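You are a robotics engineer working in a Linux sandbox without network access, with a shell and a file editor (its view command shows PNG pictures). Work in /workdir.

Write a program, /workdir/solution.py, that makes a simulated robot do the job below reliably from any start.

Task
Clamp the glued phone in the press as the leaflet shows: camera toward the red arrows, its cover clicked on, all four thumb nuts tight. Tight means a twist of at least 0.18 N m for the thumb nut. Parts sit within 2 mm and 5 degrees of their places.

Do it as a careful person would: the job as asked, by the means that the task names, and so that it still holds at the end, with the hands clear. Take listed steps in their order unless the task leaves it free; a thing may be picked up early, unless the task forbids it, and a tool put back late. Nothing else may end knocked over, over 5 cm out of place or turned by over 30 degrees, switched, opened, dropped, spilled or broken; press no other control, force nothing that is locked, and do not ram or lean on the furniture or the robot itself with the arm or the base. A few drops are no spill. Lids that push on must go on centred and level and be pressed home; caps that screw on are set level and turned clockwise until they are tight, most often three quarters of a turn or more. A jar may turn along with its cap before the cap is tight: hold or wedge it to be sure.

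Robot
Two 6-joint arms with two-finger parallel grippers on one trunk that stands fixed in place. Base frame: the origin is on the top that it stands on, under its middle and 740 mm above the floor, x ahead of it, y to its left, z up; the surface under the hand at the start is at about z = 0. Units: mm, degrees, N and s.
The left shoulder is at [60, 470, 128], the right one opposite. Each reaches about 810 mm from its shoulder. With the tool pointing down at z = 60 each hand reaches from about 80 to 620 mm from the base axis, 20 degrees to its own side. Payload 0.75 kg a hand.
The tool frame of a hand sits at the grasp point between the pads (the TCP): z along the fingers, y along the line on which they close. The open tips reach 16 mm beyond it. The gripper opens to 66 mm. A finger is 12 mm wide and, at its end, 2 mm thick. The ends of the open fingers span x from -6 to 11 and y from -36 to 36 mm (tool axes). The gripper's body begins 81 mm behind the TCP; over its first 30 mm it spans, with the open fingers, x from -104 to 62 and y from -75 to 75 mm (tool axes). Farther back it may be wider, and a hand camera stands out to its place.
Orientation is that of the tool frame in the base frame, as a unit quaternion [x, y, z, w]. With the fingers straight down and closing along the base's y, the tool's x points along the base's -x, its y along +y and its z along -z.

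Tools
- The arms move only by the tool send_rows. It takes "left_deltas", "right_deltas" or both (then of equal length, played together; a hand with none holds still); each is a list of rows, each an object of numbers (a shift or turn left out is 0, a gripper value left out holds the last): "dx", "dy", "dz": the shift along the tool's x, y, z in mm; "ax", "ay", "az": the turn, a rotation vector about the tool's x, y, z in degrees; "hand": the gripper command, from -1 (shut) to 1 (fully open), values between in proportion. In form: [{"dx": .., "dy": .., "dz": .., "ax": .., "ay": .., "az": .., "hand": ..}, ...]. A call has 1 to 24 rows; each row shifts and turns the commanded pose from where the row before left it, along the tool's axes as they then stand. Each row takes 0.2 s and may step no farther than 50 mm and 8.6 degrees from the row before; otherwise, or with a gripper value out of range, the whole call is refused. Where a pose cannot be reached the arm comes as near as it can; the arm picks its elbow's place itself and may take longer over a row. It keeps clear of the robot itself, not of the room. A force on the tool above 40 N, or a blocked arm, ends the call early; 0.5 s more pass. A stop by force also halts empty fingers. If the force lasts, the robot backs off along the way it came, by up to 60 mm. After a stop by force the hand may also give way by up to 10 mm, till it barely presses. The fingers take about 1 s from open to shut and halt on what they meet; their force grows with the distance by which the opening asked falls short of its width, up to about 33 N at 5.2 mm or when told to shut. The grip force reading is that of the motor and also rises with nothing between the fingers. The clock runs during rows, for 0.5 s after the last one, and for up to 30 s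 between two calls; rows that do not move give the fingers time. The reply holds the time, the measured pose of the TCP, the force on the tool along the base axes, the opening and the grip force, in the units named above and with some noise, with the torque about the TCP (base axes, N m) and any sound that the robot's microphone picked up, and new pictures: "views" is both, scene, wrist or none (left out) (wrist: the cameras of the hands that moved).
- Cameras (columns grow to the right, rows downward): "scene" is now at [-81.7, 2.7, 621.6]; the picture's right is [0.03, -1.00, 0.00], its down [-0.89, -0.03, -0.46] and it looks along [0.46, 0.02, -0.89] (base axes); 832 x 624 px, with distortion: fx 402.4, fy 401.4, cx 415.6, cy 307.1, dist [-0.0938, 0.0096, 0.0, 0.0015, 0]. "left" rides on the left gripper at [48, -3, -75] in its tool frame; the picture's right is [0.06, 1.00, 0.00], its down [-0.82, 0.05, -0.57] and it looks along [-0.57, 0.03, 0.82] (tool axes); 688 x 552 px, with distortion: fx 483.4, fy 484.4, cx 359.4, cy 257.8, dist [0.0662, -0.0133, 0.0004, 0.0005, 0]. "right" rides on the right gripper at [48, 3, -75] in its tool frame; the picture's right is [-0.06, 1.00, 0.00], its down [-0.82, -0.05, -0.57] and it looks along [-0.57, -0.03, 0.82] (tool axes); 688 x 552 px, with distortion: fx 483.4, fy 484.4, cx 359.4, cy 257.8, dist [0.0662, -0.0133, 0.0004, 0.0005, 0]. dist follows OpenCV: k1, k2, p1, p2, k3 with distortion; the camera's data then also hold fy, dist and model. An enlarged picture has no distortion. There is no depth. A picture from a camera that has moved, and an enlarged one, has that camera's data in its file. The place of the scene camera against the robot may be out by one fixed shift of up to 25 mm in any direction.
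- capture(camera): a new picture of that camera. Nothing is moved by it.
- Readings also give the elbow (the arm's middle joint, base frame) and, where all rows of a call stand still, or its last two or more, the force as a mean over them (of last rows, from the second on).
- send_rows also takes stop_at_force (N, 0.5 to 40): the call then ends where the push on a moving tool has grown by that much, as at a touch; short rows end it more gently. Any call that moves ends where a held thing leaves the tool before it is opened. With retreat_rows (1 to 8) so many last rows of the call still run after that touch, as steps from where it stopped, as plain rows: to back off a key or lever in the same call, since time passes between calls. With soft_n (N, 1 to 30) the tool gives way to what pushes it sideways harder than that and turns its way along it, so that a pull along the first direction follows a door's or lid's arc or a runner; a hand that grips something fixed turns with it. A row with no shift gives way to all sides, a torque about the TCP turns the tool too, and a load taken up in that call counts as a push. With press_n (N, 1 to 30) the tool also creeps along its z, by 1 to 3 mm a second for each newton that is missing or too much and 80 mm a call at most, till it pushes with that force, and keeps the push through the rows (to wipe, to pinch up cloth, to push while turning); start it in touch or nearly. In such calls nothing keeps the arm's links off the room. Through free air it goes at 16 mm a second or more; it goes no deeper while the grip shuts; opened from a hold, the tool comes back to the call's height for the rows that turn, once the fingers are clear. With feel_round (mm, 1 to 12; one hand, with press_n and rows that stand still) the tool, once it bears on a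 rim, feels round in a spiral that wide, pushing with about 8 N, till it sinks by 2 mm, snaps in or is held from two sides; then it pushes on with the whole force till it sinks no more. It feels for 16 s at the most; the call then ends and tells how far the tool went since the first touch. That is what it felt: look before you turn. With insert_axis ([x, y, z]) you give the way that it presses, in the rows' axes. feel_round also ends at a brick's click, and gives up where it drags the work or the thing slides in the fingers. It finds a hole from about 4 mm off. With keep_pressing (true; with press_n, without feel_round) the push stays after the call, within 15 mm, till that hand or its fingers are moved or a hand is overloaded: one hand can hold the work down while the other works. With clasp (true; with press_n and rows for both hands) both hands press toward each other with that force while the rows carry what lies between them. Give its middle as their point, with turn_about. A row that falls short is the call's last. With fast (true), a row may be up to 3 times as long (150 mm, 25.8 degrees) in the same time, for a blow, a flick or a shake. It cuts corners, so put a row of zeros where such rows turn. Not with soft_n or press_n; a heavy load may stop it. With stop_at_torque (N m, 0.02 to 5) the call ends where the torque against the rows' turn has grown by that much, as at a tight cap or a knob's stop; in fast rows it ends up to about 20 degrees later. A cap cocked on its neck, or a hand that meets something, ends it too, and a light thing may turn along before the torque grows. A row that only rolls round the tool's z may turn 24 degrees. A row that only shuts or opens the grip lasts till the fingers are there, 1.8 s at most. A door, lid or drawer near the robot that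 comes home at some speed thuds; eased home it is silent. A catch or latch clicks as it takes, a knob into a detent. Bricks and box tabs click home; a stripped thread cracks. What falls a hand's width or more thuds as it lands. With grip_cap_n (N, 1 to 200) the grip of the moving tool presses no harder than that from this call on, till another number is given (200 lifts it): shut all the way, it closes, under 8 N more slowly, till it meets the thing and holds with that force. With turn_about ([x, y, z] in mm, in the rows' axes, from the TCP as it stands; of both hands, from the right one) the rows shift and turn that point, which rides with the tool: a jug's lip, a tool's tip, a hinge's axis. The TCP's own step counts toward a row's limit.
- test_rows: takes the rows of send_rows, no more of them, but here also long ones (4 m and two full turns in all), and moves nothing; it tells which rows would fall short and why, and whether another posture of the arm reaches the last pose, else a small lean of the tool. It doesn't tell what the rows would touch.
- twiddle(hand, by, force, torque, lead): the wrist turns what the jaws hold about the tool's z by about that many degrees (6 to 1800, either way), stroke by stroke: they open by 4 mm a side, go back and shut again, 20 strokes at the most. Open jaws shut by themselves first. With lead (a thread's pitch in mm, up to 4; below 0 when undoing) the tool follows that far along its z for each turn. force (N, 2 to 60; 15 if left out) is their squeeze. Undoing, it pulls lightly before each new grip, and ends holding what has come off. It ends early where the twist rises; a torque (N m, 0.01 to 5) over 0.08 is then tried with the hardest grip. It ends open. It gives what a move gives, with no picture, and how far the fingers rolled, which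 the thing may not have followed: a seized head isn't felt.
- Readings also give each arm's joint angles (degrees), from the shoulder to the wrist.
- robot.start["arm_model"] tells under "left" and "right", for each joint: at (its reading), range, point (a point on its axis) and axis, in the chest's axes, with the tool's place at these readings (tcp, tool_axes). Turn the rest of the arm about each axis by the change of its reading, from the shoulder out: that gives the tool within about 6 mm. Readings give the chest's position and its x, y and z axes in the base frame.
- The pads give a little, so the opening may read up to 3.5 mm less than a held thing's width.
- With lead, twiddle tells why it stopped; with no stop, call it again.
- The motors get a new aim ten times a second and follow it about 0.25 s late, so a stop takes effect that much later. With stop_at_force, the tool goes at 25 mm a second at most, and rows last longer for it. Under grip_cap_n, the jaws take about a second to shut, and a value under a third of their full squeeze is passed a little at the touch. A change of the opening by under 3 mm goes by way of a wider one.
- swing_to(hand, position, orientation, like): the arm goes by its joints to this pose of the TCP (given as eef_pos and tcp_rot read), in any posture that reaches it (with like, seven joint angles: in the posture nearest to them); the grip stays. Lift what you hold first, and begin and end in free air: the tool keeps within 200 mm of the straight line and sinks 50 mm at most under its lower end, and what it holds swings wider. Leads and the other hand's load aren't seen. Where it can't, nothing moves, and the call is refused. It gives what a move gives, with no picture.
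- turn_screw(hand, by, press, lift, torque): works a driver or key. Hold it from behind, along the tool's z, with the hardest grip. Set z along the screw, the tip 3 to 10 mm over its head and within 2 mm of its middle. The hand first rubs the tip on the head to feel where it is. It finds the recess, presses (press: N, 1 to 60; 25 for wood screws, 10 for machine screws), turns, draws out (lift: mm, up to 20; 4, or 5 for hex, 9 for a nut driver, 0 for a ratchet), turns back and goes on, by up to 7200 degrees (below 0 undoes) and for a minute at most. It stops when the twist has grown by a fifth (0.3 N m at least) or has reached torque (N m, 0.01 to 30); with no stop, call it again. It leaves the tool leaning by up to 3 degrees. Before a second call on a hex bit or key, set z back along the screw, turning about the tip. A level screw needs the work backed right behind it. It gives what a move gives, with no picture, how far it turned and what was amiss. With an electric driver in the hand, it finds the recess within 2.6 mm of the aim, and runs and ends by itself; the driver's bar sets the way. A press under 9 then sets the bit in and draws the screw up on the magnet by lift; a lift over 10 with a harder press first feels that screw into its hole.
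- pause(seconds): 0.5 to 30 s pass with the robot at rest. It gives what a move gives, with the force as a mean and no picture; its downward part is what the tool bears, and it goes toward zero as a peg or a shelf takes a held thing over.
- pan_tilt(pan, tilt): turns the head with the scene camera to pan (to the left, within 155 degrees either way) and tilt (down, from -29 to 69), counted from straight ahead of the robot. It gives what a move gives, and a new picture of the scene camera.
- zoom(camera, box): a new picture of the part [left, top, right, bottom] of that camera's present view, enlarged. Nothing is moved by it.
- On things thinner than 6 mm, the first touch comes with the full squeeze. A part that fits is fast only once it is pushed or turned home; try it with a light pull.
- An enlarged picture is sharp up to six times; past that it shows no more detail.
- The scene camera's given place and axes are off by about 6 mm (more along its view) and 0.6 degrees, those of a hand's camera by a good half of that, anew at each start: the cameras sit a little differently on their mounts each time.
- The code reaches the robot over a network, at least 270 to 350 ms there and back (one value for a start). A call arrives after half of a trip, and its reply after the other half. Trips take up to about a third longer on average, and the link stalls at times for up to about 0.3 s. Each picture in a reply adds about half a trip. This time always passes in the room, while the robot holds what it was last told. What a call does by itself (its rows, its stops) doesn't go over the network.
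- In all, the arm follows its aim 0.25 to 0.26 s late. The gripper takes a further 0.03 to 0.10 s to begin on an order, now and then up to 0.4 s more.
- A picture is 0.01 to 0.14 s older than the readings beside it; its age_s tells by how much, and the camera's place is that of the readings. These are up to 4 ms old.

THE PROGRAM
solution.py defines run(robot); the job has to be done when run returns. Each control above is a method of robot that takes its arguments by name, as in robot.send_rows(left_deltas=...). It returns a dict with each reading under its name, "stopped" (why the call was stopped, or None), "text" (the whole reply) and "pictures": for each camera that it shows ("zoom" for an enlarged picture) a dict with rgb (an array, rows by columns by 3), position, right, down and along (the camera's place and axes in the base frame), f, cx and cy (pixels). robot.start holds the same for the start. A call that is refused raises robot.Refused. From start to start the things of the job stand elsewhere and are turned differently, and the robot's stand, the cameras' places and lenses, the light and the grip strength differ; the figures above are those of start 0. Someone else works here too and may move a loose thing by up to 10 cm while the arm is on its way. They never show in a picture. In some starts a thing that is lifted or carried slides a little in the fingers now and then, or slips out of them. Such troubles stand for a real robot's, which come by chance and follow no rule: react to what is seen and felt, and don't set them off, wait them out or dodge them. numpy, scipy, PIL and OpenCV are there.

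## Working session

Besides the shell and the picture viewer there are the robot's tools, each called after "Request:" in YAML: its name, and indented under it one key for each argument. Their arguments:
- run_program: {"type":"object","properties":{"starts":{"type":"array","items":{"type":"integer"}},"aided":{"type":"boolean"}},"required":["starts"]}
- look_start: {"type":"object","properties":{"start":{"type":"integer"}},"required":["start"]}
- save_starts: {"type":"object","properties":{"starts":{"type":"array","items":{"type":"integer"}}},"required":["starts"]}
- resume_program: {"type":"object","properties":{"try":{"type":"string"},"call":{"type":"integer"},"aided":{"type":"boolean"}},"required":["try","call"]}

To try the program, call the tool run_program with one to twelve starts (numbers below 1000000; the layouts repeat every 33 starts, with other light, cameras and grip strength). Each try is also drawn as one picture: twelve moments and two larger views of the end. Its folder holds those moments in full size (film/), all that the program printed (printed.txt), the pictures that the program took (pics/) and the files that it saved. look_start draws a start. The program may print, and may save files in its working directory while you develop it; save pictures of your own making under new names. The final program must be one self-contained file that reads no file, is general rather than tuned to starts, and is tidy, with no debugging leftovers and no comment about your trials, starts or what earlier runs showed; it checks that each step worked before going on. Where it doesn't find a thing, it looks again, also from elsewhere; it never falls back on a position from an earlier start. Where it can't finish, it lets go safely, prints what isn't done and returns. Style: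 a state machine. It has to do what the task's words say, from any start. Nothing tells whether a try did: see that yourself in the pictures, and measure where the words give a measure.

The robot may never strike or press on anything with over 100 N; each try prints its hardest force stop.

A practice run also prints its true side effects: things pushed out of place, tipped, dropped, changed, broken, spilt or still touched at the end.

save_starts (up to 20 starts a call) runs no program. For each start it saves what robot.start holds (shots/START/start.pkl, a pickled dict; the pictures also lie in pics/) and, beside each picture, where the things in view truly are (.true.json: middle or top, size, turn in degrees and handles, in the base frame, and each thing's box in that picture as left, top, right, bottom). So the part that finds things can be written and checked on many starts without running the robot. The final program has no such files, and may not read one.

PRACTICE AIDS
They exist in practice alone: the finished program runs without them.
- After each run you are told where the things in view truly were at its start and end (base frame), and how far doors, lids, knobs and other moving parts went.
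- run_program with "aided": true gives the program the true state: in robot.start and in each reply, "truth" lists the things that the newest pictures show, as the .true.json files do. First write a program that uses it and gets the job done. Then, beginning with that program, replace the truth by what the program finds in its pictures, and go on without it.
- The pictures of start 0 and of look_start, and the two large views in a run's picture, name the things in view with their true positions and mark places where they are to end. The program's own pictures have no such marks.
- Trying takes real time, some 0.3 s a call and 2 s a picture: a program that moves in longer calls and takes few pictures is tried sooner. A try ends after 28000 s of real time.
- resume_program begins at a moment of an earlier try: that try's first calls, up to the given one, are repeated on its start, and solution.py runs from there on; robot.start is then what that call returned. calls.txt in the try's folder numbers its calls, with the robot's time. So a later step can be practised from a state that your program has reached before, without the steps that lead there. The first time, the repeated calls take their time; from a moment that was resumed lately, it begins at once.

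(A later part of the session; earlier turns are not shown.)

```bash
cd /workdir; cat dev/src/30_models.py dev/src/40_arm.py
```

```text
# ---------------------------------------------------------------------------
# The things of the job, and the hand
# ---------------------------------------------------------------------------

UP = np.array([0.0, 0.0, 1.0])
MAT_TOP = 6.0
PLATE_TOP = 16.0
STUDS = [(-35.0, 48.0), (35.0, 48.0), (35.0, -48.0), (-35.0, -48.0)]
STUD_HEIGHT = 51.0
GUIDE_HEIGHT = 11.0


def press_shape():
    """The press, from the middle of its plate's top; its red arrows point along x."""
    def block(x0, x1, y0, y1):
        top = GUIDE_HEIGHT
        return np.vstack([box(x0, x1, y0, y1, 0, top - 2), box(x0 + 2, x1 - 2, y0 + 2, y1 - 2, top, top)])

    shape = [Body(box(-79, 79, -65.1, 65.1, -10, 0), BRIGHT, above=-0.01)]
    for side in (1, -1):
        shape.append(Body([[77, 50 * side, 0], [60, 59 * side, 0], [60, 41 * side, 0]], RED, UP))
        shape.append(Body(block(62.5, 68.5, -16, 16) * [side, 1, 1], RED if side > 0 else DARK))
        shape += [Body(block(45, 55, 30, 36) * [end, side, 1], DARK) for end in (1, -1)]
    for x, y in STUDS:
        shape.append(Body(np.vstack([circle(3, 0, x, y, 16), circle(3, STUD_HEIGHT - 1.5, x, y, 16),
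                                     circle(1.9, STUD_HEIGHT, x, y, 16)])))
    return shape


PRESS = press_shape()

# The mat, from the middle of its top, and the pegs that stand on it.
MAT = [Body(oblong(292, 599.2, 12, 0), np.array([0.5, -1.5, 1.0]), UP)]
PEGS = [circle(2.5, height, x, -108 - 52 * place) for x, height in ((-109, 9), (-57, 5)) for place in range(4)]
LEAFLET_LEAN = 27.0


class Kind:
    """A kind of part. Its frame lies in its middle, with x along its length or z along its hole.

    `colour` gives its hue, how far that may be out, and its least and greatest saturation.
    `marks` are outlines on its top; `token` is a spot whose brightness tells its two ends apart.
    It may lie on a `riser` of that height. The fingertips hold it `grip` above its underside.
    """

    def __init__(self, name, size, colour, corner=None, marks=(), token=None, roughness=0.2, riser=0, grip=1.5):
        self.name, self.colour, self.token, self.riser, self.grip = name, colour, token, riser, grip
        self.round = corner is None
        self.length, self.width, self.height = size
        self.top, self.drop = self.height / 2, max(0, 1 - grip)
        face = circle(self.width / 2, self.top) if self.round else oblong(self.length, self.width, corner, self.top)
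        self.corners = np.vstack([face, face * [1, 1, -1]])
        self.shape = [Body(self.corners, roughness=roughness), Body(face, facing=UP, roughness=roughness)]
        self.shape += [Body(points + [0, 0, self.top], tint, UP) for points, tint in marks]


PALE = (0, 180, 0, 0.27)
GREEN_PAD = Kind("green pad", (124, 59, 6), (139, 9, 0.55, 1), 7.2, riser=8)
PHONE = Kind("phone", (124, 59, 8), (0, 180, 0, 0.45), 7.8, token=((43, -8.5, 3), 1), riser=8,
             marks=[(oblong(116.9, 51.9, 4.5, -1.1), DARK), (box(34, 52, -21, 4, -1, -1), BRIGHT)])
COVER = Kind("cover", (120, 55, 1), PALE, 6.2, [(circle(4.6, 0, 53, 16), DARK)], token=((53, 16, 0.5), -1), riser=8,
             grip=-1.2)
ORANGE_PAD = Kind("orange pad", (98, 54, 10), (21, 8, 0.65, 1), 5.1)
BAR = Kind("bar", (119.8, 22, 9.8), (214, 14, 0.38, 1), 0.5, [(circle(3.7, 0, x), None) for x in (48, -48)])
SLEEVE = Kind("sleeve", (14, 14, 24.8), PALE, marks=[(circle(3.5, 0), None)], grip=12)
RING = Kind("ring", (18.9, 18.9, 7.9), (1, 12, 0.4, 1), marks=[(circle(3.5, 0), None)])
NUT = Kind("nut", (25, 25, 13.6), (45, 17, 0.3, 0.92), marks=[(circle(3.4, 0), None)], roughness=0.7, grip=3)


class Seat:
    """Where a part belongs, in the press's frame, and how far above that it is still free of the press."""

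    def __init__(self, kind, x, y, floor, clear, yaw=0):
        self.kind, self.pose = kind, shift(x, y, floor + kind.top) @ turn(z=yaw)
        self.entry = clear - floor


def leaflet_steps():
    """The seats in the leaflet's order, step by step."""
    return [[Seat(GREEN_PAD, 0, 0, 0, GUIDE_HEIGHT)],
            [Seat(PHONE, 0, 0, 6, GUIDE_HEIGHT)],
            [Seat(COVER, 0, 0, 13, 14)],
            [Seat(ORANGE_PAD, 0, 0, 14, 14)],
            [Seat(SLEEVE, x, y, 0, STUD_HEIGHT) for x, y in STUDS],
            [Seat(BAR, x, 0, 25, STUD_HEIGHT, 90) for x in (35, -35)],
            [Seat(RING, x, y, 35, STUD_HEIGHT) for x, y in STUDS],
            [Seat(NUT, x, y, 43, STUD_HEIGHT) for x, y in STUDS]]


# Sections through a finger in the tool's frame: z, x from and to, y from and to (counted from its pad).
FINGER = [(16, -1.75, 8.24, -0.14, 1.45), (-10, -10.9, 13.5, 1.0, 12.8), (-60, -30, 26, 2.0, 34)]
TIP = np.array([3.0, 0.0, 16.0])


def fingers_shape(opening):
    shape = []
    for side in (1, -1):
        rings = [box(x0, x1, y0 + opening / 2, y1 + opening / 2, z, z) * [1, side, 1] for z, x0, x1, y0, y1 in FINGER]
        shape += [Body(np.vstack(pair), DARK) for pair in zip(rings, rings[1:])]
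    return shape


def finger_points(opening):
    """Points on the skin of both fingers."""
    sections = np.array(FINGER)[::-1]
    points = []
    for z in (16, 12, 7, 0, -10, -22, -35, -48):
        x0, x1, y0, y1 = (np.interp(z, sections[:, 0], column) for column in sections[:, 1:].T)
        points += [(x, side * (y + opening / 2), z) for x in np.linspace(x0, x1, 4) for y in (y0, y1) for side in (1, -1)]
    return np.array(points)


def hand_points():
    """Points on the skin of the gripper's rail, of its two camera housings and of the wrist."""
    blocks = [(-36, 32, -75, 75, -115, -81), (-104, -36, -24, 24, -125, -81), (32, 62, -15, 15, -100, -68),
              (-36, 36, -36, 36, -235, -115)]
    return np.array([(x, y, z) for x0, x1, y0, y1, z0, z1 in blocks for x in np.linspace(x0, x1, 5)
                     for y in np.linspace(y0, y1, 5) for z in np.linspace(z0, z1, 3)])


HAND = hand_points()
# ---------------------------------------------------------------------------
# The arms
# ---------------------------------------------------------------------------

JOINTS = [0, 1, 3, 4, 5, 6]
FULL_OPENING = 66.0
LOWEST_ANGLES = np.array([-165, -60, 30, -80, 20, -168])
HIGHEST_ANGLES = np.array([165, 66, 170, 80, 121, 168])
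ELBOW_LIMIT = 485.0
BEARING = np.array([False, True, True, False, False, False])
LEARNING = np.array([0.4, 0.4, 0.15, 0.15, 0.15, 0.15])


class Setback(Exception):
    """A step did not go as planned."""


class Chain:
    """The kinematics of one arm."""

    def __init__(self, model, chest):
        self.home = np.array(model["at"], float)[JOINTS]
        self.points = np.array(model["point"], float)[JOINTS] + chest
        axes = np.array(model["axis"], float)[JOINTS]
        self.axes = axes / np.linalg.norm(axes, axis=1, keepdims=True)
        self.tool = framed(model["tool_axes"], np.array(model["tcp"]) + chest)

    def links(self, angles):
        """The tool's pose, and a point and the direction of each joint's axis."""
        pose, points, axes = np.eye(4), [], []
        for point, axis, angle in zip(self.points, self.axes, angles - self.home):
            points.append(carry(pose, point))
            axes.append(pose[:3, :3] @ axis)
            joint = turn(*(axis * angle))
            joint[:3, 3] = point - joint[:3, :3] @ point
            pose = pose @ joint
        return pose @ self.tool, np.array(points), np.array(axes)

    def forward(self, angles):
        return self.links(angles)[0]

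    def rates(self, angles, point=(0, 0, 0)):
        """The tool's pose, and how a point of the tool shifts and turns with each joint."""
        pose, points, axes = self.links(angles)
        return pose, np.vstack([np.cross(axes, carry(pose, point) - points).T * np.pi / 180, axes.T])

    def solve(self, goal, angles):
        for _ in range(30):
            pose, rates = self.rates(angles)
            step = np.linalg.solve(rates, difference(goal, pose))
            size = np.abs(step).max()
            angles = angles + step * min(1, 20 / max(size, 1e-9))
            if size < 0.01:
                return angles
        return None


class Arm:
    """One arm with its hand and camera.

    The joints' readings are out by fixed `offsets`, and each joint stops short of its command
    by a lag that depends on the way it came. Poses given to an arm are true ones.
    """

    def __init__(self, rig, side):
        start = rig.robot.start
        self.rig, self.side = rig, side
        self.sign = 1 if side == "left" else -1
        self.chain = Chain(start["arm_model"][side], np.array(start["chest position"], float).round())
        self.shoulder = self.chain.points[1]
        self.offsets, self.footing = np.zeros(6), np.eye(4)
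        self.lag_up = np.array([-0.16, 0.1, -0.1, -0.12, -0.28, -0.2])
        self.lag_down = np.array([0.19, 1.9, 0.8, 0.15, 0.25, 0.15])
        self.read(start)
        self.lose_track()
        self.mount = inverse(self.reading) @ View.given_pose(start["pictures"][side])
        self.given_mount = self.mount

    def read(self, reply):
        reading = shift(*reply[self.side + "_eef_pos"])
        reading[:3, :3] = Rotation.from_quat(reply[self.side + "_tcp_rot"]).as_matrix()
        self.fuse(np.array(reply[self.side + "_joint angles"], float)[JOINTS], reading, 28)
        self.opening = reply[self.side + "_gripper_width"]

    def lose_track(self):
        """After a stop the command is not known; it is then near where the arm stands."""
        self.command, self.aims, self.adrift = self.reading, self.angles, True

    def fuse(self, angles, reading, trust):
        """Sharpen rough joint readings with the reading of the tool's pose."""
        pose, rates = self.chain.rates(angles)
        weights = np.array([10, 10, 10, 20, 20, 20.0])
        matrix = np.vstack([rates * weights[:, None], np.eye(6) * trust])
        misses = np.r_[difference(reading, pose) * weights, np.zeros(6)]
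        self.angles, self.reading = angles + np.linalg.lstsq(matrix, misses, rcond=None)[0], reading

    def tool_at(self, angles):
        return self.footing @ self.chain.forward(angles + self.offsets)

    @property
    def tool(self):
        return self.tool_at(self.angles)

    @property
    def fingers(self):
        return fingers_shape(self.opening), self.tool

    def angles_for(self, goal, near=None):
        """The readings at which the tool is truly at the goal; None if there are none."""
        if near is None:
            wrist = carry(goal, [0, 0, -200]) - self.shoulder
            if np.linalg.norm(wrist) > 603:
                return None
            bearing = np.degrees(np.arctan2(wrist[1], wrist[0]))
            half = np.degrees(np.arccos(np.linalg.norm(wrist) / 606))
            rise = np.degrees(np.arctan2(wrist[2], np.hypot(*wrist[:2])))
            near = np.array([-self.sign * bearing, 79 - rise - half, 11 + 2 * half, 0, 90 + rise - half, 0])
            near[5] = -self.sign * heading(inverse(self.chain.forward(near)) @ goal)
        angles = self.chain.solve(inverse(self.footing) @ goal, near + self.offsets)
        return None if angles is None else wrapped(angles - self.offsets)

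    def workable(self, angles):
        """Whether this posture keeps clear of the joints' ends, of a stretched arm and of the side wall."""
        if angles is None or not ((angles > LOWEST_ANGLES) & (angles < HIGHEST_ANGLES)).all():
            return False
        return self.sign * self.chain.links(angles)[1][2, 1] < ELBOW_LIMIT

    def way(self, goals, pace):
        """Joint readings along straight lines through the goals."""
        steps = [self.angles]
        for goal in goals:
            first, last = steps[-1], self.angles_for(goal)
            if last is None:
                raise Setback("a pose is out of reach")
            origin = self.tool_at(first)[:3, 3]
            line = goal[:3, 3] - origin
            spin = np.linalg.norm(difference(goal, self.tool_at(first))[3:])
            count = int(max(np.linalg.norm(line) / pace, spin / 6.2, np.abs(last - first).max() / 8)) + 1
            for share in np.interp(np.arange(1, count + 2) / (count + 1), [0, 0.1, 0.75, 1], [0, 0.07, 0.88, 1]):
                between = first + (last - first) * share
                pose = self.tool_at(between)
                pose[:3, 3] = origin + line * share
                angles = self.angles_for(pose, between)
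                steps.append(between if angles is None or np.abs(angles - between).max() > 45 else angles)
        return steps[1:]

    def rows_to(self, command):
        step = inverse(self.command) @ command
        spin = rotation_vector(step)
        count = int(max(np.linalg.norm(step[:3, 3]) / 48, np.linalg.norm(spin) / 8.4)) + 1
        self.command = command
        return [dict(zip(("dx", "dy", "dz", "ax", "ay", "az"),
                         map(float, (*(step[:3, 3] @ turn(*(spin * i / count))[:3, :3] / count), *(spin / count)))))
                for i in range(count)]

    def send(self, rows, **options):
        for first in range(0, len(rows), 24):
            reply = self.rig.call("send_rows", **{self.side + "_deltas": rows[first:first + 24]}, **options)
            trouble = reply["stopped"] or ("out of reach" in reply["text"] and "a row was out of reach")
            if trouble:
                self.lose_track()
                raise Setback(f"the {self.side} arm stopped: {trouble}")
        return reply

    def lag_scale(self, angles):
        """The shoulder's friction grows with the arm's reach."""
        reach = np.linalg.norm((self.chain.forward(angles)[:3, 3] - self.shoulder)[:2])
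        return np.array([1, (reach + 110) / 420, 1, 1, 1, 1])

    def drive(self, steps, opening=None, learn=True, **options):
        """Take the joints through these readings, with commands that make up for their lags.

        A joint that is to stand still is commanded to the middle of its dead band,
        but those that bear the arm's weight keep their commands.
        """
        rows, expected = [], self.angles
        for angles in steps:
            sense = np.sign(angles - expected) * (np.abs(angles - expected) > 0.02)
            expected, scale = np.where(sense, angles, expected), self.lag_scale(angles)
            up, down = self.lag_up, self.lag_down * scale
            aims = expected - (up + down + sense * (up - down)) / 2
            self.aims = np.where(BEARING & (sense == 0), self.aims, aims)
            rows += self.rows_to(self.chain.forward(self.aims))
        if opening is not None:
            rows[0]["hand"] = self.hand_value(opening)
        reply = self.send(rows + [{"dx": 0.0}], **options)
        if learn:
            miss = LEARNING * np.clip(self.angles - expected, -0.8, 0.8)
            self.lag_up = self.lag_up + miss * (sense > 0)
            self.lag_down = np.maximum(self.lag_down + miss * (sense < 0) / scale, self.lag_up + 0.1)
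        return reply

    def go(self, *goals, pace=40, **options):
        self.drive(self.way(goals, pace), **options)

    def miss(self, goal, point):
        """How far a point of the tool, and the tool's heading, are from the goal's."""
        return np.r_[carry(goal, point) - carry(self.tool, point), difference(goal, self.tool)[5]]

    def edge(self, goal, point, down=True, wiggle=0.0, **options):
        """Edge a point of the tool to the goal's: sideways with the wrist alone, then down if told to.

        With a wiggle, the point also goes round in a circle of that radius.
        """
        miss = self.miss(goal, point)
        rates = self.chain.rates(self.angles + self.offsets, point)[1]

        def sideways(x, y, spin=0.0):
            return np.r_[0, 0, 0, np.linalg.solve(rates[[0, 1, 5], 3:], [x, y, spin])]

        first = self.angles + sideways(*miss[[0, 1, 3]])
        last = first
        if down and miss[2] < 0:
            last = self.angles_for(shift(z=miss[2]) @ self.tool_at(first), first)
            last[0] = first[0]
        count = int(-miss[2] / 4) + 2 if last is not first else 1
        steps = [first + (last - first) * (1 - (1 - share) ** 1.5) for share in np.arange(1, count + 1) / count]
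        if wiggle:
            steps += [last + sideways(x, y) for x, y, _ in np.tile(circle(wiggle, 0, count=6), (2, 1))] + [last]
        return self.drive(steps, **options)

    def settle(self, goal, point, within=0.5, spin=3.0, tries=6):
        """Bring a point of the tool straight over or under the goal's."""
        for _ in range(tries):
            miss = self.miss(goal, point)
            if np.hypot(*miss[:2]) < within and abs(miss[3]) < spin:
                return
            if np.hypot(*miss[:2]) > 3:
                self.go(goal, pace=10)
            else:
                self.edge(goal, point, down=False)

    def swing(self, goal):
        """Go to the goal by an absolute command, from which the rows count anew."""
        self.aims = self.angles_for(goal) - (self.lag_up + self.lag_down) / 2
        self.command, self.adrift = self.chain.forward(self.aims), False
        reply = self.rig.call("swing_to", hand=self.side, position=self.command[:3, 3].tolist(),
                              orientation=Rotation.from_matrix(self.command[:3, :3]).as_quat().tolist(),
                              like=np.insert(self.aims, 2, 0).tolist())
        if reply["stopped"]:
            self.lose_track()

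    @staticmethod
    def hand_value(opening):
        return float(np.clip(2 * opening / FULL_OPENING - 1, -1, 1))

    def set_opening(self, opening, **options):
        self.send([{"hand": self.hand_value(opening)}], **options)

    def look(self, points=None):
        """A picture of the hand's camera; enlarged on these points, if there are any."""
        if points is None:
            picture = self.rig.robot.capture(camera=self.side)["pictures"][self.side]
        else:
            frame = View(self.rig.robot.start["pictures"][self.side], self.tool @ self.mount).box_round(points)
            picture = self.rig.robot.zoom(camera=self.side, box=frame)["pictures"]["zoom"]
        self.fuse(self.angles, View.given_pose(picture) @ inverse(self.given_mount), 8)
        return View(picture, self.tool @ self.mount)


class Rig:
    """The robot: two arms and the scene camera."""

    def __init__(self, robot):
        self.robot = robot
        self.arms = [Arm(self, side) for side in ("left", "right")]
        self.scene = None

    def call(self, name, **arguments):
        try:
            reply = getattr(self.robot, name)(**arguments)
        except self.robot.Refused as refusal:
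            raise Setback(f"{name} was refused: {refusal}") from refusal
        for arm in self.arms:
            arm.read(reply)
        return reply

    def aim_head(self, pan, tilt_down):
        picture = self.call("pan_tilt", pan=pan, tilt=tilt_down)["pictures"]["scene"]
        self.scene = View(picture, View.given_pose(picture))

    def look(self, points=None):
        """A picture of the scene camera; enlarged on these points, if there are any."""
        if points is None:
            return View(self.robot.capture(camera="scene")["pictures"]["scene"], self.scene.pose)
        frame = self.scene.box_round(points)
        return View(self.robot.zoom(camera="scene", box=frame)["pictures"]["zoom"], self.scene.pose)
```

```bash
cd /workdir; cat dev/src/50_calib.py dev/src/55_bench.py
```

```text
# ---------------------------------------------------------------------------
# Calibration: the press is the gauge for both arms and for the scene camera
# ---------------------------------------------------------------------------

# Views of the press: the hand's turn, its lean outward and sideways, and its height.
GAUGE_VIEWS = [(0, 5, 0, 160), (-35, 5, 22, 130), (-75, 15, -15, 170), (-115, 28, 5, 130), (-30, -12, -12, 130),
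               (20, 20, -22, 140), (65, 12, 20, 130), (110, 28, -5, 160), (45, -5, 0, 200)]


class Calibration:
    """Finds the joints' offsets, the cameras' mounts and the press's pose from pictures of the press."""

    ARM_SPREAD = np.r_[[2.5] * 6, [2.5] * 3, [0.3] * 3, 3, 3, 1.5]
    PRESS_SPREAD = np.array([15, 15, 1.5])
    SIGHT_SPREAD = np.array([0.3, 0.3, 0.3, 0.1, 0.1, 0.1])

    def __init__(self, rig, press):
        self.rig, self.first_press, self.press = rig, press, press
        self.sightings = []
        self.values = np.zeros(3 + 2 * len(self.ARM_SPREAD))

    def adopt(self, values):
        self.press = nudged(self.first_press, np.r_[values[:2], 0, 0, 0, values[2]])
        for arm, own in zip(self.rig.arms, values[3:].reshape(2, -1)):
            arm.offsets, arm.mount, arm.footing = own[:6], nudged(arm.given_mount, own[6:12]), shift(*own[12:])

    def equations(self, arm, angles, camera):
        """How far a sighting is from the model, 120 mm ahead of the camera, and how the values change that."""
        seen, eye = self.press @ camera @ shift(z=120), arm.tool_at(angles) @ arm.mount
        ahead = eye @ shift(z=120)
        tool, by_joints = arm.chain.rates(angles + arm.offsets, carry(arm.mount, [0, 0, 120]))
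        by_press = np.zeros((6, 3))
        by_press[:2, :2], by_press[:, 2] = np.eye(2), turning(UP, seen[:3, 3] - self.press[:3, 3])
        by_mount = [np.r_[axis, 0, 0, 0] for axis in tool[:3, :3].T]
        by_mount += [turning(axis, ahead[:3, 3] - eye[:3, 3]) for axis in tool[:3, :3].T]
        by_arm = np.c_[by_joints, np.array(by_mount).T, np.eye(6)[:, :3]]
        rates = np.hstack([-by_press] + [by_arm * (other is arm) for other in self.rig.arms])
        return difference(seen, ahead) / self.SIGHT_SPREAD, rates / self.SIGHT_SPREAD[:, None]

    def solve(self):
        spread = np.r_[self.PRESS_SPREAD, self.ARM_SPREAD, self.ARM_SPREAD]
        for softness in (100, 30, 10, 3, 3):
            misses, rates = map(np.concatenate, zip(*(self.equations(*entry) for entry in self.sightings)))
            weighted = rates.T / (1 + (misses / softness) ** 2)
            self.values += np.linalg.solve(weighted @ rates + np.diag(spread ** -2),
                                           weighted @ misses - self.values / spread ** 2)
            self.adopt(self.values)

    def gauge_pose(self, arm, yaw, outward, sideways, height):
        toward = self.press[:3, 3] - arm.shoulder
        bearing = np.degrees(np.arctan2(toward[1], toward[0]))
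        attitude = turn(z=bearing) @ turn(x=sideways, y=-outward) @ turn(z=yaw) @ DOWN
        eye, sight = carry(attitude, arm.mount[:3, 3]), carry(attitude, [-0.42, 0, 0.91])
        distance = (PLATE_TOP - height - eye[2]) / sight[2]
        return shift(*(self.press[:3, 3] - sight * distance - eye)) @ attitude

    def sight(self, arm):
        """Add a picture of the press from where the arm stands."""
        view = arm.look()
        known = sum(entry[0] is arm for entry in self.sightings)
        doubt = (45, 20, 15, 10)[min(known, 3)]
        seen, share = fit(view, PRESS, self.press, [doubt] * 3 + [6] * 3, [arm.fingers], doubt, 8)
        seen, share = fit(view, PRESS, seen, [10] * 3 + [4] * 3, [arm.fingers], slack=3)
        if share > 0.6:
            self.sightings.append((arm, arm.angles, inverse(seen) @ view.pose))
            self.solve()

    def calibrate(self, arm):
        for yaw, outward, sideways, height in GAUGE_VIEWS:
            poses = (self.gauge_pose(arm, yaw, outward + more, sideways, height) for more in (0, 6, 12, 18))
            pose = next((pose for pose in poses if arm.workable(arm.angles_for(pose))), None)
            if pose is not None:
                arm.go(pose, opening=FULL_OPENING)
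                self.sight(arm)
        if sum(entry[0] is arm for entry in self.sightings) < 5:
            raise Setback(f"the {arm.side} camera did not make out the press often enough")
# ---------------------------------------------------------------------------
# The bench: what lies where, as the scene camera sees it
# ---------------------------------------------------------------------------

CELL = 2.0
MAP_CORNER = np.array([-120.0, -620.0])
MAP_CELLS = (390, 620)
MAP_POINTS = np.moveaxis(np.indices(MAP_CELLS), 0, -1) * CELL + MAP_CORNER
SURVEY_HEIGHT = 10.0
CLUTTER_HEIGHT = 28.0


def cells_of(points):
    cells = np.round((np.asarray(points)[..., :2] - MAP_CORNER) / CELL).astype(int)
    cells = np.clip(cells, 0, np.array(MAP_CELLS) - 1)
    return cells[..., 0], cells[..., 1]


def widened(image, by):
    size = 2 * int(round(by / CELL)) + 1
    return cv2.dilate(image, cv2.getStructuringElement(cv2.MORPH_ELLIPSE, (size, size)))


def footprint(points, margin=0):
    """The cells of the map that lie under these points' hull."""
    mask = np.zeros(MAP_CELLS, np.uint8)
    corners = np.round((np.asarray(points)[:, 1::-1] - MAP_CORNER[::-1]) / CELL * 16).astype(np.int32)
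    cv2.fillConvexPoly(mask, cv2.convexHull(corners), 1, shift=4)
    return widened(mask, margin) > 0


def top_view(view, height):
    """The picture as a map of the level at this height."""
    return view.sample(view.pixels(np.dstack([MAP_POINTS, np.full(MAP_CELLS, float(height))])))


def stencil(outline, yaw, radius, hole=None):
    """A filter that gives a map's mean within this outline, less its hole, turned by yaw."""
    half, fine = int(radius / CELL) + 1, 4
    image = np.zeros(((2 * half + 1) * fine,) * 2, np.float32)
    for points, value in [(part, 1) for part in outline] + ([] if hole is None else [(hole, 0)]):
        cells = (carry(turn(z=yaw), points)[:, 1::-1] / CELL + half + 0.5) * fine - 0.5
        cv2.fillConvexPoly(image, cv2.convexHull(cells.round().astype(np.int32)), value)
    image = cv2.resize(image, (2 * half + 1,) * 2, interpolation=cv2.INTER_AREA)
    return image / image.sum()


def find_press(view):
    """The press's rough pose in a scene picture: a pale plate on a dark mat, its red marks ahead."""
    top = top_view(view, PLATE_TOP)
    pale = np.log(top.min(-1) + 20)
    pale = np.minimum(pale, np.percentile(pale, 90))
    red = np.clip(top @ RED / (top.max(-1) + 20), 0, 0.4).astype(np.float32)
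    plate, marks = PRESS[0].points, [body.points for body in PRESS if body.tint is RED]
    best, pose = -np.inf, None
    for yaw in range(0, 360, 10):
        inner, outer = stencil([plate], yaw, 124), stencil([box(-93, 93, -79, 79, 0, 0)], yaw, 124, plate)
        score = cv2.filter2D(pale, -1, inner - outer) + 2 * cv2.filter2D(red, -1, stencil(marks, yaw, 124) - inner)
        if score.max() > best:
            best = score.max()
            pose = shift(*MAP_POINTS[np.unravel_index(np.argmax(score), MAP_CELLS)], PLATE_TOP) @ turn(z=yaw)
    return pose


def levelled(pose):
    return shift(*pose[:3, 3]) @ turn(z=heading(pose))


def attitudes(kind, yaw, uneven):
    """The ways in which a part may lie, the likeliest first: how it is turned and how high it is raised."""
    ways = [(turn(z=yaw), raised) for raised in sorted({kind.riser, 0}, reverse=True)]
    if kind.round:
        for slope, count in [(22, 6), (45, 6)] * uneven + [(90, 9)]:
            ways += [(turn(z=bearing) @ turn(y=slope), 0)
                     for bearing in np.arange(count) * (180 if slope == 90 else 360) / count]
    elif uneven:
        ways += [(turn(z=yaw) @ turn(x, y), 0) for x, y in ((10, 0), (-10, 0), (0, 5), (0, -5))]
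    return ways


class Bench:
    """The press with what is seated in it, the loose parts, and the heights of all that a hand could meet."""

    def __init__(self, rig, press):
        self.rig, self.press = rig, press
        self.seated, self.risers = {}, []
        view = rig.look()
        plate = view.sample(view.pixels(carry(press, circle(30, 0)))[None])[0]
        self.white = np.median(plate, 0) / np.median(plate, 0).mean()
        self.mat = fit(view, MAT, press @ shift(24, 0, MAT_TOP - PLATE_TOP), [20, 20, 0, 0, 0, 2], search=40, slack=5)[0]
        self.survey(view)

    def colours(self, rgb):
        return np.moveaxis(cv2.cvtColor((rgb / self.white).astype(np.float32), cv2.COLOR_RGB2HSV), -1, 0)

    def like(self, kind, hsv):
        hue, play, least, most = kind.colour
        alike = (np.abs(wrapped(hsv[0] - hue)) <= play) & (hsv[1] >= least) & (hsv[1] <= most)
        return alike & (hsv[2] > (0.85 if play == 180 else 0.3) * self.table_brightness)

    def shadow(self, points, margin):
        """The cells that these points' hull covers in the survey."""
        eye = self.rig.scene.pose[:3, 3]
        return footprint(eye + (points - eye) * ((SURVEY_HEIGHT - eye[2]) / (points[:, 2:] - eye[2])), margin)

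    def contents(self, press=None):
        """The seated parts, as (shape, pose)."""
        return [(seat.kind.shape, (self.press if press is None else press) @ pose) for seat, pose in self.seated.items()]

    def blockers(self, pose):
        """What could hide a loose part at this pose."""
        return [(PRESS, self.press)] + self.contents() if np.linalg.norm((pose - self.press)[:2, 3]) < 200 else []

    def survey(self, view):
        self.hsv = hue, saturation, value = self.colours(cv2.GaussianBlur(top_view(view, SURVEY_HEIGHT), (0, 0), 0.6))
        table = (np.abs(hue - 156) < 14) & (saturation > 0.22) & (saturation < 0.56)
        self.table_brightness = np.median(value[table])
        on_mat = footprint(carry(self.mat, MAT[0].points))
        mat = widened(on_mat.astype(np.uint8), 8) & (saturation < 0.42) & (value < 0.9 * self.table_brightness)
        self.clutter = cv2.morphologyEx((~table & (mat == 0)).astype(np.uint8), cv2.MORPH_OPEN, np.ones((3, 3))) > 0
        self.plain = ~self.clutter

        self.ground = np.where(on_mat, MAT_TOP, 0).astype(np.float32)
        self.known = np.zeros(MAP_CELLS, bool)
        small = [carry(self.mat, peg) for peg in PEGS]
        for shape, pose in [(PRESS, self.press)] + self.contents():
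            for body in shape:
                points = carry(pose, body.points)
                self.known |= self.shadow(points, 3) & (body is not PRESS[0])
                self.clutter &= ~self.shadow(points, 6)
                if body.planes is not None and (body is PRESS[0] or shape is not PRESS):
                    self.ground = np.maximum(self.ground, footprint(points) * np.float32(points[:, 2].max()))
                elif body.planes is not None:
                    small.append(points)
        self.fixed = self.ground
        small += self.risers
        for points in small:
            self.fixed = np.maximum(self.fixed, footprint(points, 2) * np.float32(points[:, 2].max()))
        self.tall = self.furniture()
        self.known |= self.tall > 0
        self.clutter &= self.tall == 0

    def furniture(self):
        """The heights of the robot's post and feet and of the leaflet."""
        posts = [((0, 0), 55, 45), ((0, 0), 36, 700)]
        posts += [(arm.shoulder[:2], radius, height) for arm in self.rig.arms for radius, height in ((112, 22), (72, 170))]
        tall = np.max([(np.linalg.norm(MAP_POINTS - middle, axis=-1) < radius) * height
                       for middle, radius, height in posts], 0).astype(np.float32)
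        beyond = carry(inverse(self.mat), np.dstack([MAP_POINTS, np.zeros(MAP_CELLS)]))[..., 0] > 150
        paper = cv2.morphologyEx((self.like(COVER, self.hsv) & beyond).astype(np.uint8), cv2.MORPH_OPEN, np.ones((3, 3)))
        blobs = [cv2.convexHull(blob) for blob in cv2.findContours(paper, cv2.RETR_EXTERNAL, cv2.CHAIN_APPROX_NONE)[0]]
        blobs = [cv2.approxPolyDP(blob, 3, True)[:, 0] for blob in blobs if cv2.contourArea(blob) * CELL ** 2 > 20000]
        for blob in blobs:
            corners = blob[:, ::-1] * CELL + MAP_CORNER
            sides = [side for side in zip(corners, np.roll(corners, 1, 0)) if np.linalg.norm(side[0] - side[1]) > 150]
            if sides:
                ends = sorted(min(sides, key=lambda side: side[0][0] + side[1][0]), key=lambda end: end[1])
                along = (ends[1] - ends[0]) / np.linalg.norm(ends[1] - ends[0])
                behind, aside = np.moveaxis((MAP_POINTS - ends[0]) @ [[along[1], along[0]], [-along[0], along[1]]], -1, 0)
                under = (behind > -2) & (aside > -8) & (aside < np.linalg.norm(ends[1] - ends[0]) + 4)
                tall = np.maximum(tall, under * (5 + np.maximum(behind, 0) / np.tan(np.radians(LEAFLET_LEAN))))
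        return tall.astype(np.float32)

    def obstacles(self, without=None):
        """The heights of all low things, but for the one whose corners are given."""
        clutter = self.clutter if without is None else self.clutter & ~self.shadow(without, 6)
        return np.maximum(np.maximum(self.fixed, self.tall), clutter * (self.ground + CLUTTER_HEIGHT))

    def candidates(self, kind):
        """Rough poses of what looks like a loose part of this kind, the likeliest first."""
        alike = (self.like(kind, self.hsv) & ~self.known).astype(np.float32)
        if kind.colour[1] == 180:
            alike[self.shadow(carry(self.press, PRESS[0].points), 2)] = 0
        radius = np.hypot(kind.length, kind.width) / 2 + 20

        def grown(by):
            return circle(kind.width / 2 + by, 0) if kind.round else oblong(kind.length + 2 * by, kind.width + 2 * by, 1, 0)

        yaws = [0] if kind.round else range(0, 180, 6)
        scores = []
        for yaw in yaws:
            if kind is PHONE:
                inner, outer = stencil([grown(1)], yaw, radius, grown(-4)), stencil([grown(-7)], yaw, radius)
            else:
                inner, outer = stencil([grown(0)], yaw, radius), stencil([grown(14)], yaw, radius, grown(8))
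            scores.append(cv2.filter2D(alike, -1, inner - outer))
        score, found = np.max(scores, 0), []
        while score.max() > 0.22 and len(found) < 8:
            cell = np.unravel_index(np.argmax(score), MAP_CELLS)
            found.append(shift(*MAP_POINTS[cell], SURVEY_HEIGHT) @ turn(z=yaws[np.argmax([s[cell] for s in scores])]))
            score[footprint(carry(found[-1], grown(0.3 * kind.width + 5)))] = 0
        return found

    def resting(self, kind, pose, raised=0):
        """The pose, slid along the scene camera's line of sight till the part rests on the ground."""
        sight = pose[:3, 3] - self.rig.scene.pose[:3, 3]
        for _ in range(2):
            points = carry(pose, kind.corners)
            floors = self.ground[cells_of(points)]
            lowest = np.argmin(points[:, 2])
            floor = floors[lowest] if 3 < tilt(pose) < 80 else np.percentile(floors, 60)
            pose = shift(*((floor + raised - points[lowest, 2]) * sight / sight[2])) @ pose
        return pose

    def examine(self, kind, rough):
        """The exact pose of a loose part near this rough one, from an enlarged picture; None if it is none."""
        half = np.array([kind.length, kind.width]) / 2 + (22 if kind.round else 12)
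        view = self.rig.look(carry(rough, box(-half[0], half[0], -half[1], half[1], -10, 20)))
        blockers = self.blockers(rough)
        uneven = bool(np.ptp(self.obstacles(carry(rough, kind.corners))[footprint(carry(rough, kind.corners), 6)]) > 1)
        best, best_share = None, 0.58
        for attitude, raised in attitudes(kind, heading(rough), uneven):
            pose = shift(*rough[:3, 3]) @ attitude
            if pose[:3, 2] @ (view.pose[:3, 3] - pose[:3, 3]) < 0:
                pose = pose @ turn(y=180)
            free = 8 if tilt(pose) > 1 or (uneven and not raised) else 0
            turns = [free, free, 8]
            pose, share = fit(view, kind.shape, self.resting(kind, pose, raised), [8, 8, 0, *turns], blockers, 9, 3)
            pose = self.resting(kind, self.right_way_round(view, kind, pose), raised)
            pose, share = fit(view, kind.shape, pose, [2, 2, 0.5, *turns], blockers, slack=1)
            share -= 0.002 * tilt(pose)
            if share > best_share + (0.02 if best is None else 0.06) and self.coloured(view, kind, pose):
                best, best_share = pose, share
            if best_share > 0.8:
                break
        return None if best is None else self.tidied(kind, best)

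    def coloured(self, view, kind, pose):
        """Whether the picture shows the part's own colour where it should."""
        face = kind.corners * ([0.975, 0.95, 0] if kind is PHONE else [0.8, 0.8, 0]) + [0, 0, kind.top]
        spots = face * [0.6, 0.6, 0] if kind.round and tilt(pose) > 60 else face
        return self.like(kind, self.colours(view.sample(view.pixels(carry(pose, spots))[None]))).mean() > 0.4

    @staticmethod
    def right_way_round(view, kind, pose):
        if kind.token is None:
            return pose
        spot, sense = kind.token

        def showing(way):
            return sense * view.sample(view.pixels(carry(way, circle(2.5, 0) + spot))[None]).mean()

        return max(pose, pose @ turn(z=180), key=showing)

    def tidied(self, kind, pose):
        """The pose with its top up, set level if it nearly is; a round part's x runs down its slope."""
        if pose[2, 2] < 0:
            pose = pose @ turn(y=180)
        if tilt(pose) < (2.5 if kind.round else 0.8):
            return levelled(pose)
        if kind.round:
            return shift(*pose[:3, 3]) @ turn(z=np.degrees(np.arctan2(pose[1, 2], pose[0, 2]))) @ turn(y=tilt(pose))
        return pose

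    def inspect(self, seats):
        """Note which of these seats hold their parts, from an enlarged picture of the press."""
        view = self.rig.look(carry(self.press, box(-82, 82, -68, 68, 0, 60)))
        for seat in seats:
            kind, goal = seat.kind, self.press @ seat.pose
            blockers = [(PRESS, self.press)] + self.contents()
            pose, share = best_fit(view, kind.shape, goal, [2, 2, 0, 0, 0, 2], blockers, 4)
            miss = difference(pose, goal)
            in_place = np.hypot(*miss[:2]) < 1.6 and (kind.round or abs(miss[5]) < 3)
            if share > 0.7 and in_place and self.coloured(view, kind, pose):
                self.seated[seat] = inverse(self.press) @ pose
```

```bash
cd /workdir; cat dev/src/60_plan.py dev/src/70_job.py
```

```text
# ---------------------------------------------------------------------------
# Planning: which arm takes a part, how, and where it puts it
# ---------------------------------------------------------------------------

TRAVEL_HEIGHT = 125.0
LOOK_BACK = 45.0
LEANS = (0, 12, -12, 24, -24, 35, -35, 45, -45)


def raised(pose):
    return shift(z=max(0.0, TRAVEL_HEIGHT - pose[2, 3])) @ pose


def open_width(kind):
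    return min(kind.width + 11, FULL_OPENING)


def grasp_of(kind, yaw, lean):
    """The tool's pose in a part's frame. A nut is held on the axis that the hand rolls about."""
    height = kind.grip - kind.top + 5 * abs(np.sin(np.radians(lean))) * (kind is not SLEEVE)
    tip = TIP * [kind is not NUT, 1, 1]
    return shift(z=height) @ turn(z=yaw) @ turn(y=lean) @ DOWN @ shift(*-tip)


def steepest_lean(kind):
    """How far the hand may lean while it puts a part into the press."""
    return 0 if kind is NUT else 35 if kind is BAR else 12


class Move:
    """An arm takes a part from `source` to `target` with this grasp; the target is a seat's, or a free spot."""

    def __init__(self, arm, kind, source, grasp, target, cost):
        self.arm, self.kind, self.source, self.grasp, self.target, self.cost = arm, kind, source, grasp, target, cost
        self.seat = None


class Room:
    """How much room the hand has round a part at one pose."""

    def __init__(self, bench, kind, pose, lying_there):
        self.bench, self.kind, self.pose, self.lying_there = bench, kind, pose, lying_there
        heights = bench.obstacles(carry(pose, kind.corners) if lying_there else None).astype(np.float32)
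        self.firm = widened(np.maximum(bench.fixed, bench.tall), 2)
        self.near, self.wide = widened(heights, 2), widened(heights, 8)
        self.fingers = finger_points(open_width(kind))

    def stances(self, arm, lean):
        """The workable grasps with this lean as (cost, yaw, grasp), the best first."""
        kind, found = self.kind, []
        for yaw in range(0, 360, 15 if kind.round else 180):
            grasp = grasp_of(kind, yaw, lean)
            tool = shift(z=0 if self.lying_there else kind.drop) @ self.pose @ grasp
            fingers, hand = carry(tool, self.fingers), carry(tool, HAND)
            short = max(0.0, (self.firm[cells_of(fingers)] - fingers[:, 2]).max() + 0.5)
            hand_room = (hand[:, 2] - self.wide[cells_of(hand)]).min()
            if tool[2, 2] > -0.64 or short > 0.6 * (kind.height - kind.grip) or hand_room < 4:
                continue
            toward = tool[:2, 3] - arm.shoulder[:2]
            roll = wrapped(heading(tool @ DOWN) - np.degrees(np.arctan2(toward[1], toward[0])))
            stretch = np.linalg.norm(carry(raised(tool), [0, 0, -200]) - arm.shoulder)
            cost = short + 0.004 * abs(roll) + 0.02 * tilt(tool) + 0.02 * max(0.0, stretch - 540)
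            for heights, weight in ((self.near, 0.3), (self.wide, 0.04)):
                cost += weight * max(0.0, (heights[cells_of(fingers)] - fingers[:, 2] - short).max())
            if not self.lying_there:
                cost += 0.015 * np.clip(carry(inverse(tool), self.bench.press[:3, 3])[0] + 30, 0, 90)
            found.append((cost, yaw, grasp @ shift(z=-short)))
        for cost, yaw, grasp in sorted(found, key=lambda stance: stance[0]):
            tool = self.pose @ grasp
            above = raised(tool @ shift(z=-LOOK_BACK * self.lying_there))
            if all(arm.workable(arm.angles_for(pose)) for pose in (above, raised(tool), tool)):
                yield cost, yaw, grasp


def best_move(arms, start, end, steepest):
    """The cheapest way to take a part from one room to another in one go; None if there is none."""
    best, kind = None, start.kind
    for lean in (lean for lean in LEANS if abs(lean) <= steepest):
        if best is not None and best.cost < 0.1 * abs(lean):
            break
        for arm in arms:
            count = 2 if kind.token else 1
            places = list(islice(end.stances(arm, lean), count))
            for (cost, yaw, grasp), (more, end_yaw, _) in product(islice(start.stances(arm, lean), count), places):
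                cost += more + 0.06 * abs(lean)
                if (yaw == end_yaw or not kind.token) and (best is None or cost < best.cost):
                    best = Move(arm, kind, start.pose, grasp, end.pose @ turn(z=end_yaw - yaw), cost)
    return best


def free_spots(bench, kind, near):
    """Poses at which a part can be put down on clear, level ground, the nearest first."""
    heights = bench.obstacles()
    taken = (heights > bench.ground) | (bench.ground > MAT_TOP) | ~bench.plain
    steps = cv2.morphologyEx(bench.ground, cv2.MORPH_GRADIENT, np.ones((3, 3))) > 0
    room, level = (cv2.distanceTransform((~mask).astype(np.uint8), cv2.DIST_L2, 5) * CELL for mask in (taken, steps))
    spots = []
    for yaw in [0] if kind.round else range(0, 180, 30):
        spine = carry(turn(z=yaw), np.linspace(-1, 1, 7)[:, None] * [(kind.length - kind.width) / 2, 0, 0])[:, :2]
        middles = MAP_POINTS[::5, ::5].reshape(-1, 2)
        cells = cells_of(middles[:, None] + spine)
        spare = np.minimum(room[cells].min(1) - 16, level[cells].min(1) - 8) - kind.width / 2
        costs = np.linalg.norm(middles - near, axis=1) - 4 * np.minimum(spare, 12)
        spots += [(cost, yaw, middle) for cost, middle in zip(costs[spare > 0], middles[spare > 0])]
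    given = []
    for _, yaw, middle in sorted(spots, key=lambda spot: spot[0]):
        if all(yaw != other_yaw or np.linalg.norm(middle - other) > 30 for other_yaw, other in given):
            given.append((yaw, middle))
            yield shift(*middle, bench.ground[cells_of(middle)] + kind.top) @ turn(z=yaw)


def plan(bench, pose, seat):
    """The next move that brings the part at this pose to the seat, or to a spot from which it can get there."""
    kind, arms = seat.kind, bench.rig.arms
    ways_up = [pose, pose @ turn(x=180)] if kind.round and tilt(pose) > 60 else [pose]
    starts = [Room(bench, kind, way, True) for way in ways_up]
    end = Room(bench, kind, bench.press @ seat.pose, False)
    if not kind.round or tilt(pose) < 5:
        move = best_move(arms, starts[0], end, steepest_lean(kind))
        if move is not None and (move.cost < 7 or not kind.round):
            move.seat = seat
            return move
    between = np.array([170.0, 0.0])
    for spot in islice(free_spots(bench, kind, between), 12):
        if best_move(arms, Room(bench, kind, spot, True), end, steepest_lean(kind)) is not None:
            moves = [best_move(arms, start, Room(bench, kind, spot, False), 45) for start in starts]
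            if any(moves):
                return min(filter(None, moves), key=lambda move: move.cost)
    return None
# ---------------------------------------------------------------------------
# The job
# ---------------------------------------------------------------------------

HOVER = 14.0
PATIENCE = 6


def parking(arm):
    return shift(330, arm.sign * 310, 290) @ DOWN


class Job:
    """A state machine: each state is a method that does one step and returns the next state."""

    def __init__(self, robot):
        self.rig = Rig(robot)
        self.bench = None
        self.steps = leaflet_steps()
        self.move = self.held = None
        self.clicked = False
        self.tight = set()
        self.setbacks = 0

    def run(self, state):
        while state is not None:
            try:
                state = state()
            except Setback as setback:
                print(f"Setback in {state.__name__}: {setback}.")
                self.setbacks += 1
                state = self.recover

    # -- Moving about ---------------------------------------------------------

    def travel(self, arm, goal, **options):
        """Up, across and down to the goal, round the robot's post if need be."""
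        ends = raised(arm.tool), raised(goal)
        goals = [ends[0]] if ends[0][2, 3] > arm.tool[2, 3] + 5 else []
        line = np.linspace(ends[0][:2, 3], ends[1][:2, 3], 12)
        nearness = np.linalg.norm(line, axis=1)
        if nearness.min() < 170 and 0 < nearness.argmin() < 11:
            goals.append(shift(220, line[nearness.argmin(), 1], TRAVEL_HEIGHT + 20) @ DOWN)
        goals += [ends[1]] if ends[1][2, 3] > goal[2, 3] + 5 else []
        arm.go(*goals, goal, **options)

    def park(self, arm):
        if np.linalg.norm(difference(parking(arm), arm.tool)[:3]) > 30:
            self.travel(arm, parking(arm))
        if arm.adrift:
            arm.swing(parking(arm))

    def look_in_hand(self, view):
        """Measure how the part lies in the fingers."""
        arm, kind = self.move.arm, self.move.kind
        pose, view.pose = view.pose, arm.mount
        fingers = [(fingers_shape(arm.opening), np.eye(4))]
        held, share = best_fit(view, kind.shape, self.held, [3, 0.7, 2, 1.5, 4, 1.5], fingers)
        view.pose = pose
        if share < 0.55 or not kind.width - 5 < arm.opening < kind.width + 2:
            raise Setback(f"the {kind.name} is not in the fingers as it should be")
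        self.held = held

    # -- States ---------------------------------------------------------------

    def calibrate(self):
        rig = self.rig
        for arm in rig.arms:
            self.park(arm)
        rig.aim_head(0, 62)
        rough = fit(rig.scene, PRESS, find_press(rig.scene), [10, 10, 10, 1, 1, 5], search=8, slack=6)[0]
        view = rig.look(carry(rough, box(-90, 90, -75, 75, 0, STUD_HEIGHT)))
        seen, share = fit(view, PRESS, rough, [10, 10, 10, 1, 1, 2], slack=3)
        if share < 0.6:
            raise Setback("the press is not to be seen")
        calibration = Calibration(rig, shift(*seen[:2, 3], PLATE_TOP) @ turn(z=heading(seen)))
        for arm in rig.arms:
            calibration.calibrate(arm)
            self.park(arm)
        rig.scene.pose = calibration.press @ inverse(seen) @ rig.scene.pose
        self.bench = Bench(rig, calibration.press)
        return self.survey

    def open_seats(self):
        """The empty seats of the first step that is not complete, from left to right."""
        for step in self.steps:
            seats = [seat for seat in step if seat not in self.bench.seated]
            if seats:
                return sorted(seats, key=lambda seat: -carry(self.bench.press, seat.pose[:3, 3])[1].round(-1))
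        return []

    def survey(self):
        """Look over the bench, and choose the next part and the way to move it."""
        bench = self.bench
        for arm in self.rig.arms:
            self.park(arm)
        if self.move is not None and self.move.seat is not None:
            bench.inspect([self.move.seat])
            if self.move.seat in bench.seated:
                self.setbacks = 0
        self.move = None
        if not self.clicked and self.steps[2][0] in bench.seated:
            return self.click
        seats = self.open_seats()
        if not seats:
            return self.finish
        bench.survey(self.rig.look())
        kind = seats[0].kind
        found = bench.candidates(kind)
        for rough in sorted(found[:len(seats)], key=lambda pose: -pose[1, 3]) + found[len(seats):]:
            pose = bench.examine(kind, rough)
            self.move = None if pose is None else plan(bench, pose, seats[0])
            if self.move is not None:
                return self.fetch
        raise Setback(f"no {kind.name} that can be taken is to be seen")

    def fetch(self):
        """Look at the part from close by, take it and lift it."""
        move = self.move
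        arm, kind = move.arm, move.kind
        self.travel(arm, move.source @ move.grasp @ shift(z=-LOOK_BACK), opening=open_width(kind))
        view = arm.look()
        free = 5 if tilt(move.source) else 0.5
        blockers = [arm.fingers] + self.bench.blockers(move.source)
        pose, share = best_fit(view, kind.shape, move.source, [4, 4, 2, free, free, 3], blockers, 8)
        if share < 0.55:
            raise Setback(f"the {kind.name} is no longer where it was seen")
        pick = pose @ move.grasp
        over = pick @ shift(z=-(kind.height - kind.grip + 4))
        arm.go(over, pace=20)
        arm.settle(over, TIP, 1.2)
        if tilt(pick) > 20:
            arm.go(pick, pace=6)
        for _ in range(3):
            miss = arm.miss(pick, TIP)
            if miss[2] < -0.9 or np.hypot(*miss[:2]) > 1.2:
                arm.edge(pick, TIP)
        arm.set_opening(0)
        if not kind.width - 4.5 < arm.opening < kind.width + 1.5:
            raise Setback(f"the fingers did not close on the {kind.name}")
        self.held = inverse(arm.tool) @ pose
        self.held[1, 3] = 0
        arm.go(shift(z=15) @ arm.tool, pace=10)
        floor = pose[2, 3] - kind.top
        if kind.riser and floor - self.bench.ground[cells_of(pose[:3, 3])] > kind.riser / 2:
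            self.bench.risers.append(carry(pose, kind.corners * [1, 1, 0] - [0, 0, kind.top]))
        return self.set_down if move.seat is None else self.insert

    def let_go(self, arm, kind):
        arm.set_opening(open_width(kind))
        self.held = None
        arm.go(arm.tool @ shift(z=-20), pace=10)

    def set_down(self):
        """Put the part on a free spot, from where it is taken anew."""
        move = self.move
        arm = move.arm
        self.travel(arm, shift(z=HOVER + 6) @ move.target @ inverse(self.held))
        self.look_in_hand(arm.look())
        goal = move.target @ inverse(self.held)
        arm.go(shift(z=4) @ goal, pace=10)
        arm.go(shift(z=-1) @ goal, pace=4, learn=False)
        self.let_go(arm, move.kind)
        return self.survey

    def aim(self, height):
        """Bring the held part right over its seat, by pictures that show both; returns its pose when seated."""
        move, bench = self.move, self.bench
        arm, kind = move.arm, move.kind
        for _ in range(4):
            view = arm.look()
            self.look_in_hand(view)
            blockers = [arm.fingers, (kind.shape, arm.tool @ self.held)]
            press, share = fit(view, PRESS, bench.press, [2, 2, 1, 0.3, 0.3, 0.5], blockers + bench.contents(), slack=2)
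            if share < 0.5:
                raise Setback("the hand's camera does not make out the press")
            target = press @ inverse(bench.press) @ move.target
            if kind.round:
                target = shift(*target[:3, 3]) @ turn(z=heading(arm.tool @ self.held))
            miss = difference(shift(z=height) @ target, arm.tool @ self.held)
            if np.hypot(*miss[:2]) < 2.5 and np.abs(miss[3:]).max() < 2:
                return target
            arm.go(shift(z=height) @ target @ inverse(self.held), pace=10)
        raise Setback(f"the {kind.name} does not come to rest over its place")

    def lower(self, arm, target, height):
        """Lower the held part to this height over its seat, with a wiggle where it catches; tells if it got there."""
        goal, bottom = shift(z=height - 1) @ target @ inverse(self.held), carry(self.held, [0, 0, -self.move.kind.top])
        for wiggle in (0, 0, 1.2, 2.2):
            arm.edge(goal, bottom, wiggle=wiggle, learn=False)
            if arm.miss(goal, bottom)[2] > -2:
                return True
        return False

    def insert(self):
        """Lower the part into its seat."""
        move = self.move
        arm, kind, seat = move.arm, move.kind, move.seat
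        self.travel(arm, shift(z=seat.entry + HOVER) @ move.target @ inverse(self.held))
        for _ in range(3):
            target = self.aim(seat.entry + HOVER)
            over, bottom = shift(z=seat.entry + 4) @ target @ inverse(self.held), carry(self.held, [0, 0, -kind.top])
            arm.edge(over, bottom)
            arm.settle(over, bottom, 0.5, 5 if kind.round else 0.3)
            if kind is NUT:
                return self.screw_on
            if kind is COVER:
                return self.lay_cover
            if all(self.lower(arm, target, height) for height in sorted({max(seat.entry - 6, 0), 0}, reverse=True)):
                self.let_go(arm, kind)
                return self.survey
            arm.go(shift(z=seat.entry + HOVER) @ target @ inverse(self.held), pace=10)
        raise Setback(f"the {kind.name} does not go into its place")

    def lay_cover(self):
        return None

    def click(self):
        self.clicked = True
        return self.survey

    def screw_on(self):
        return None

    def recover(self):
        return None

    def finish(self):
        return None


def run(robot):
    job = Job(robot)
    job.run(job.calibrate)
```

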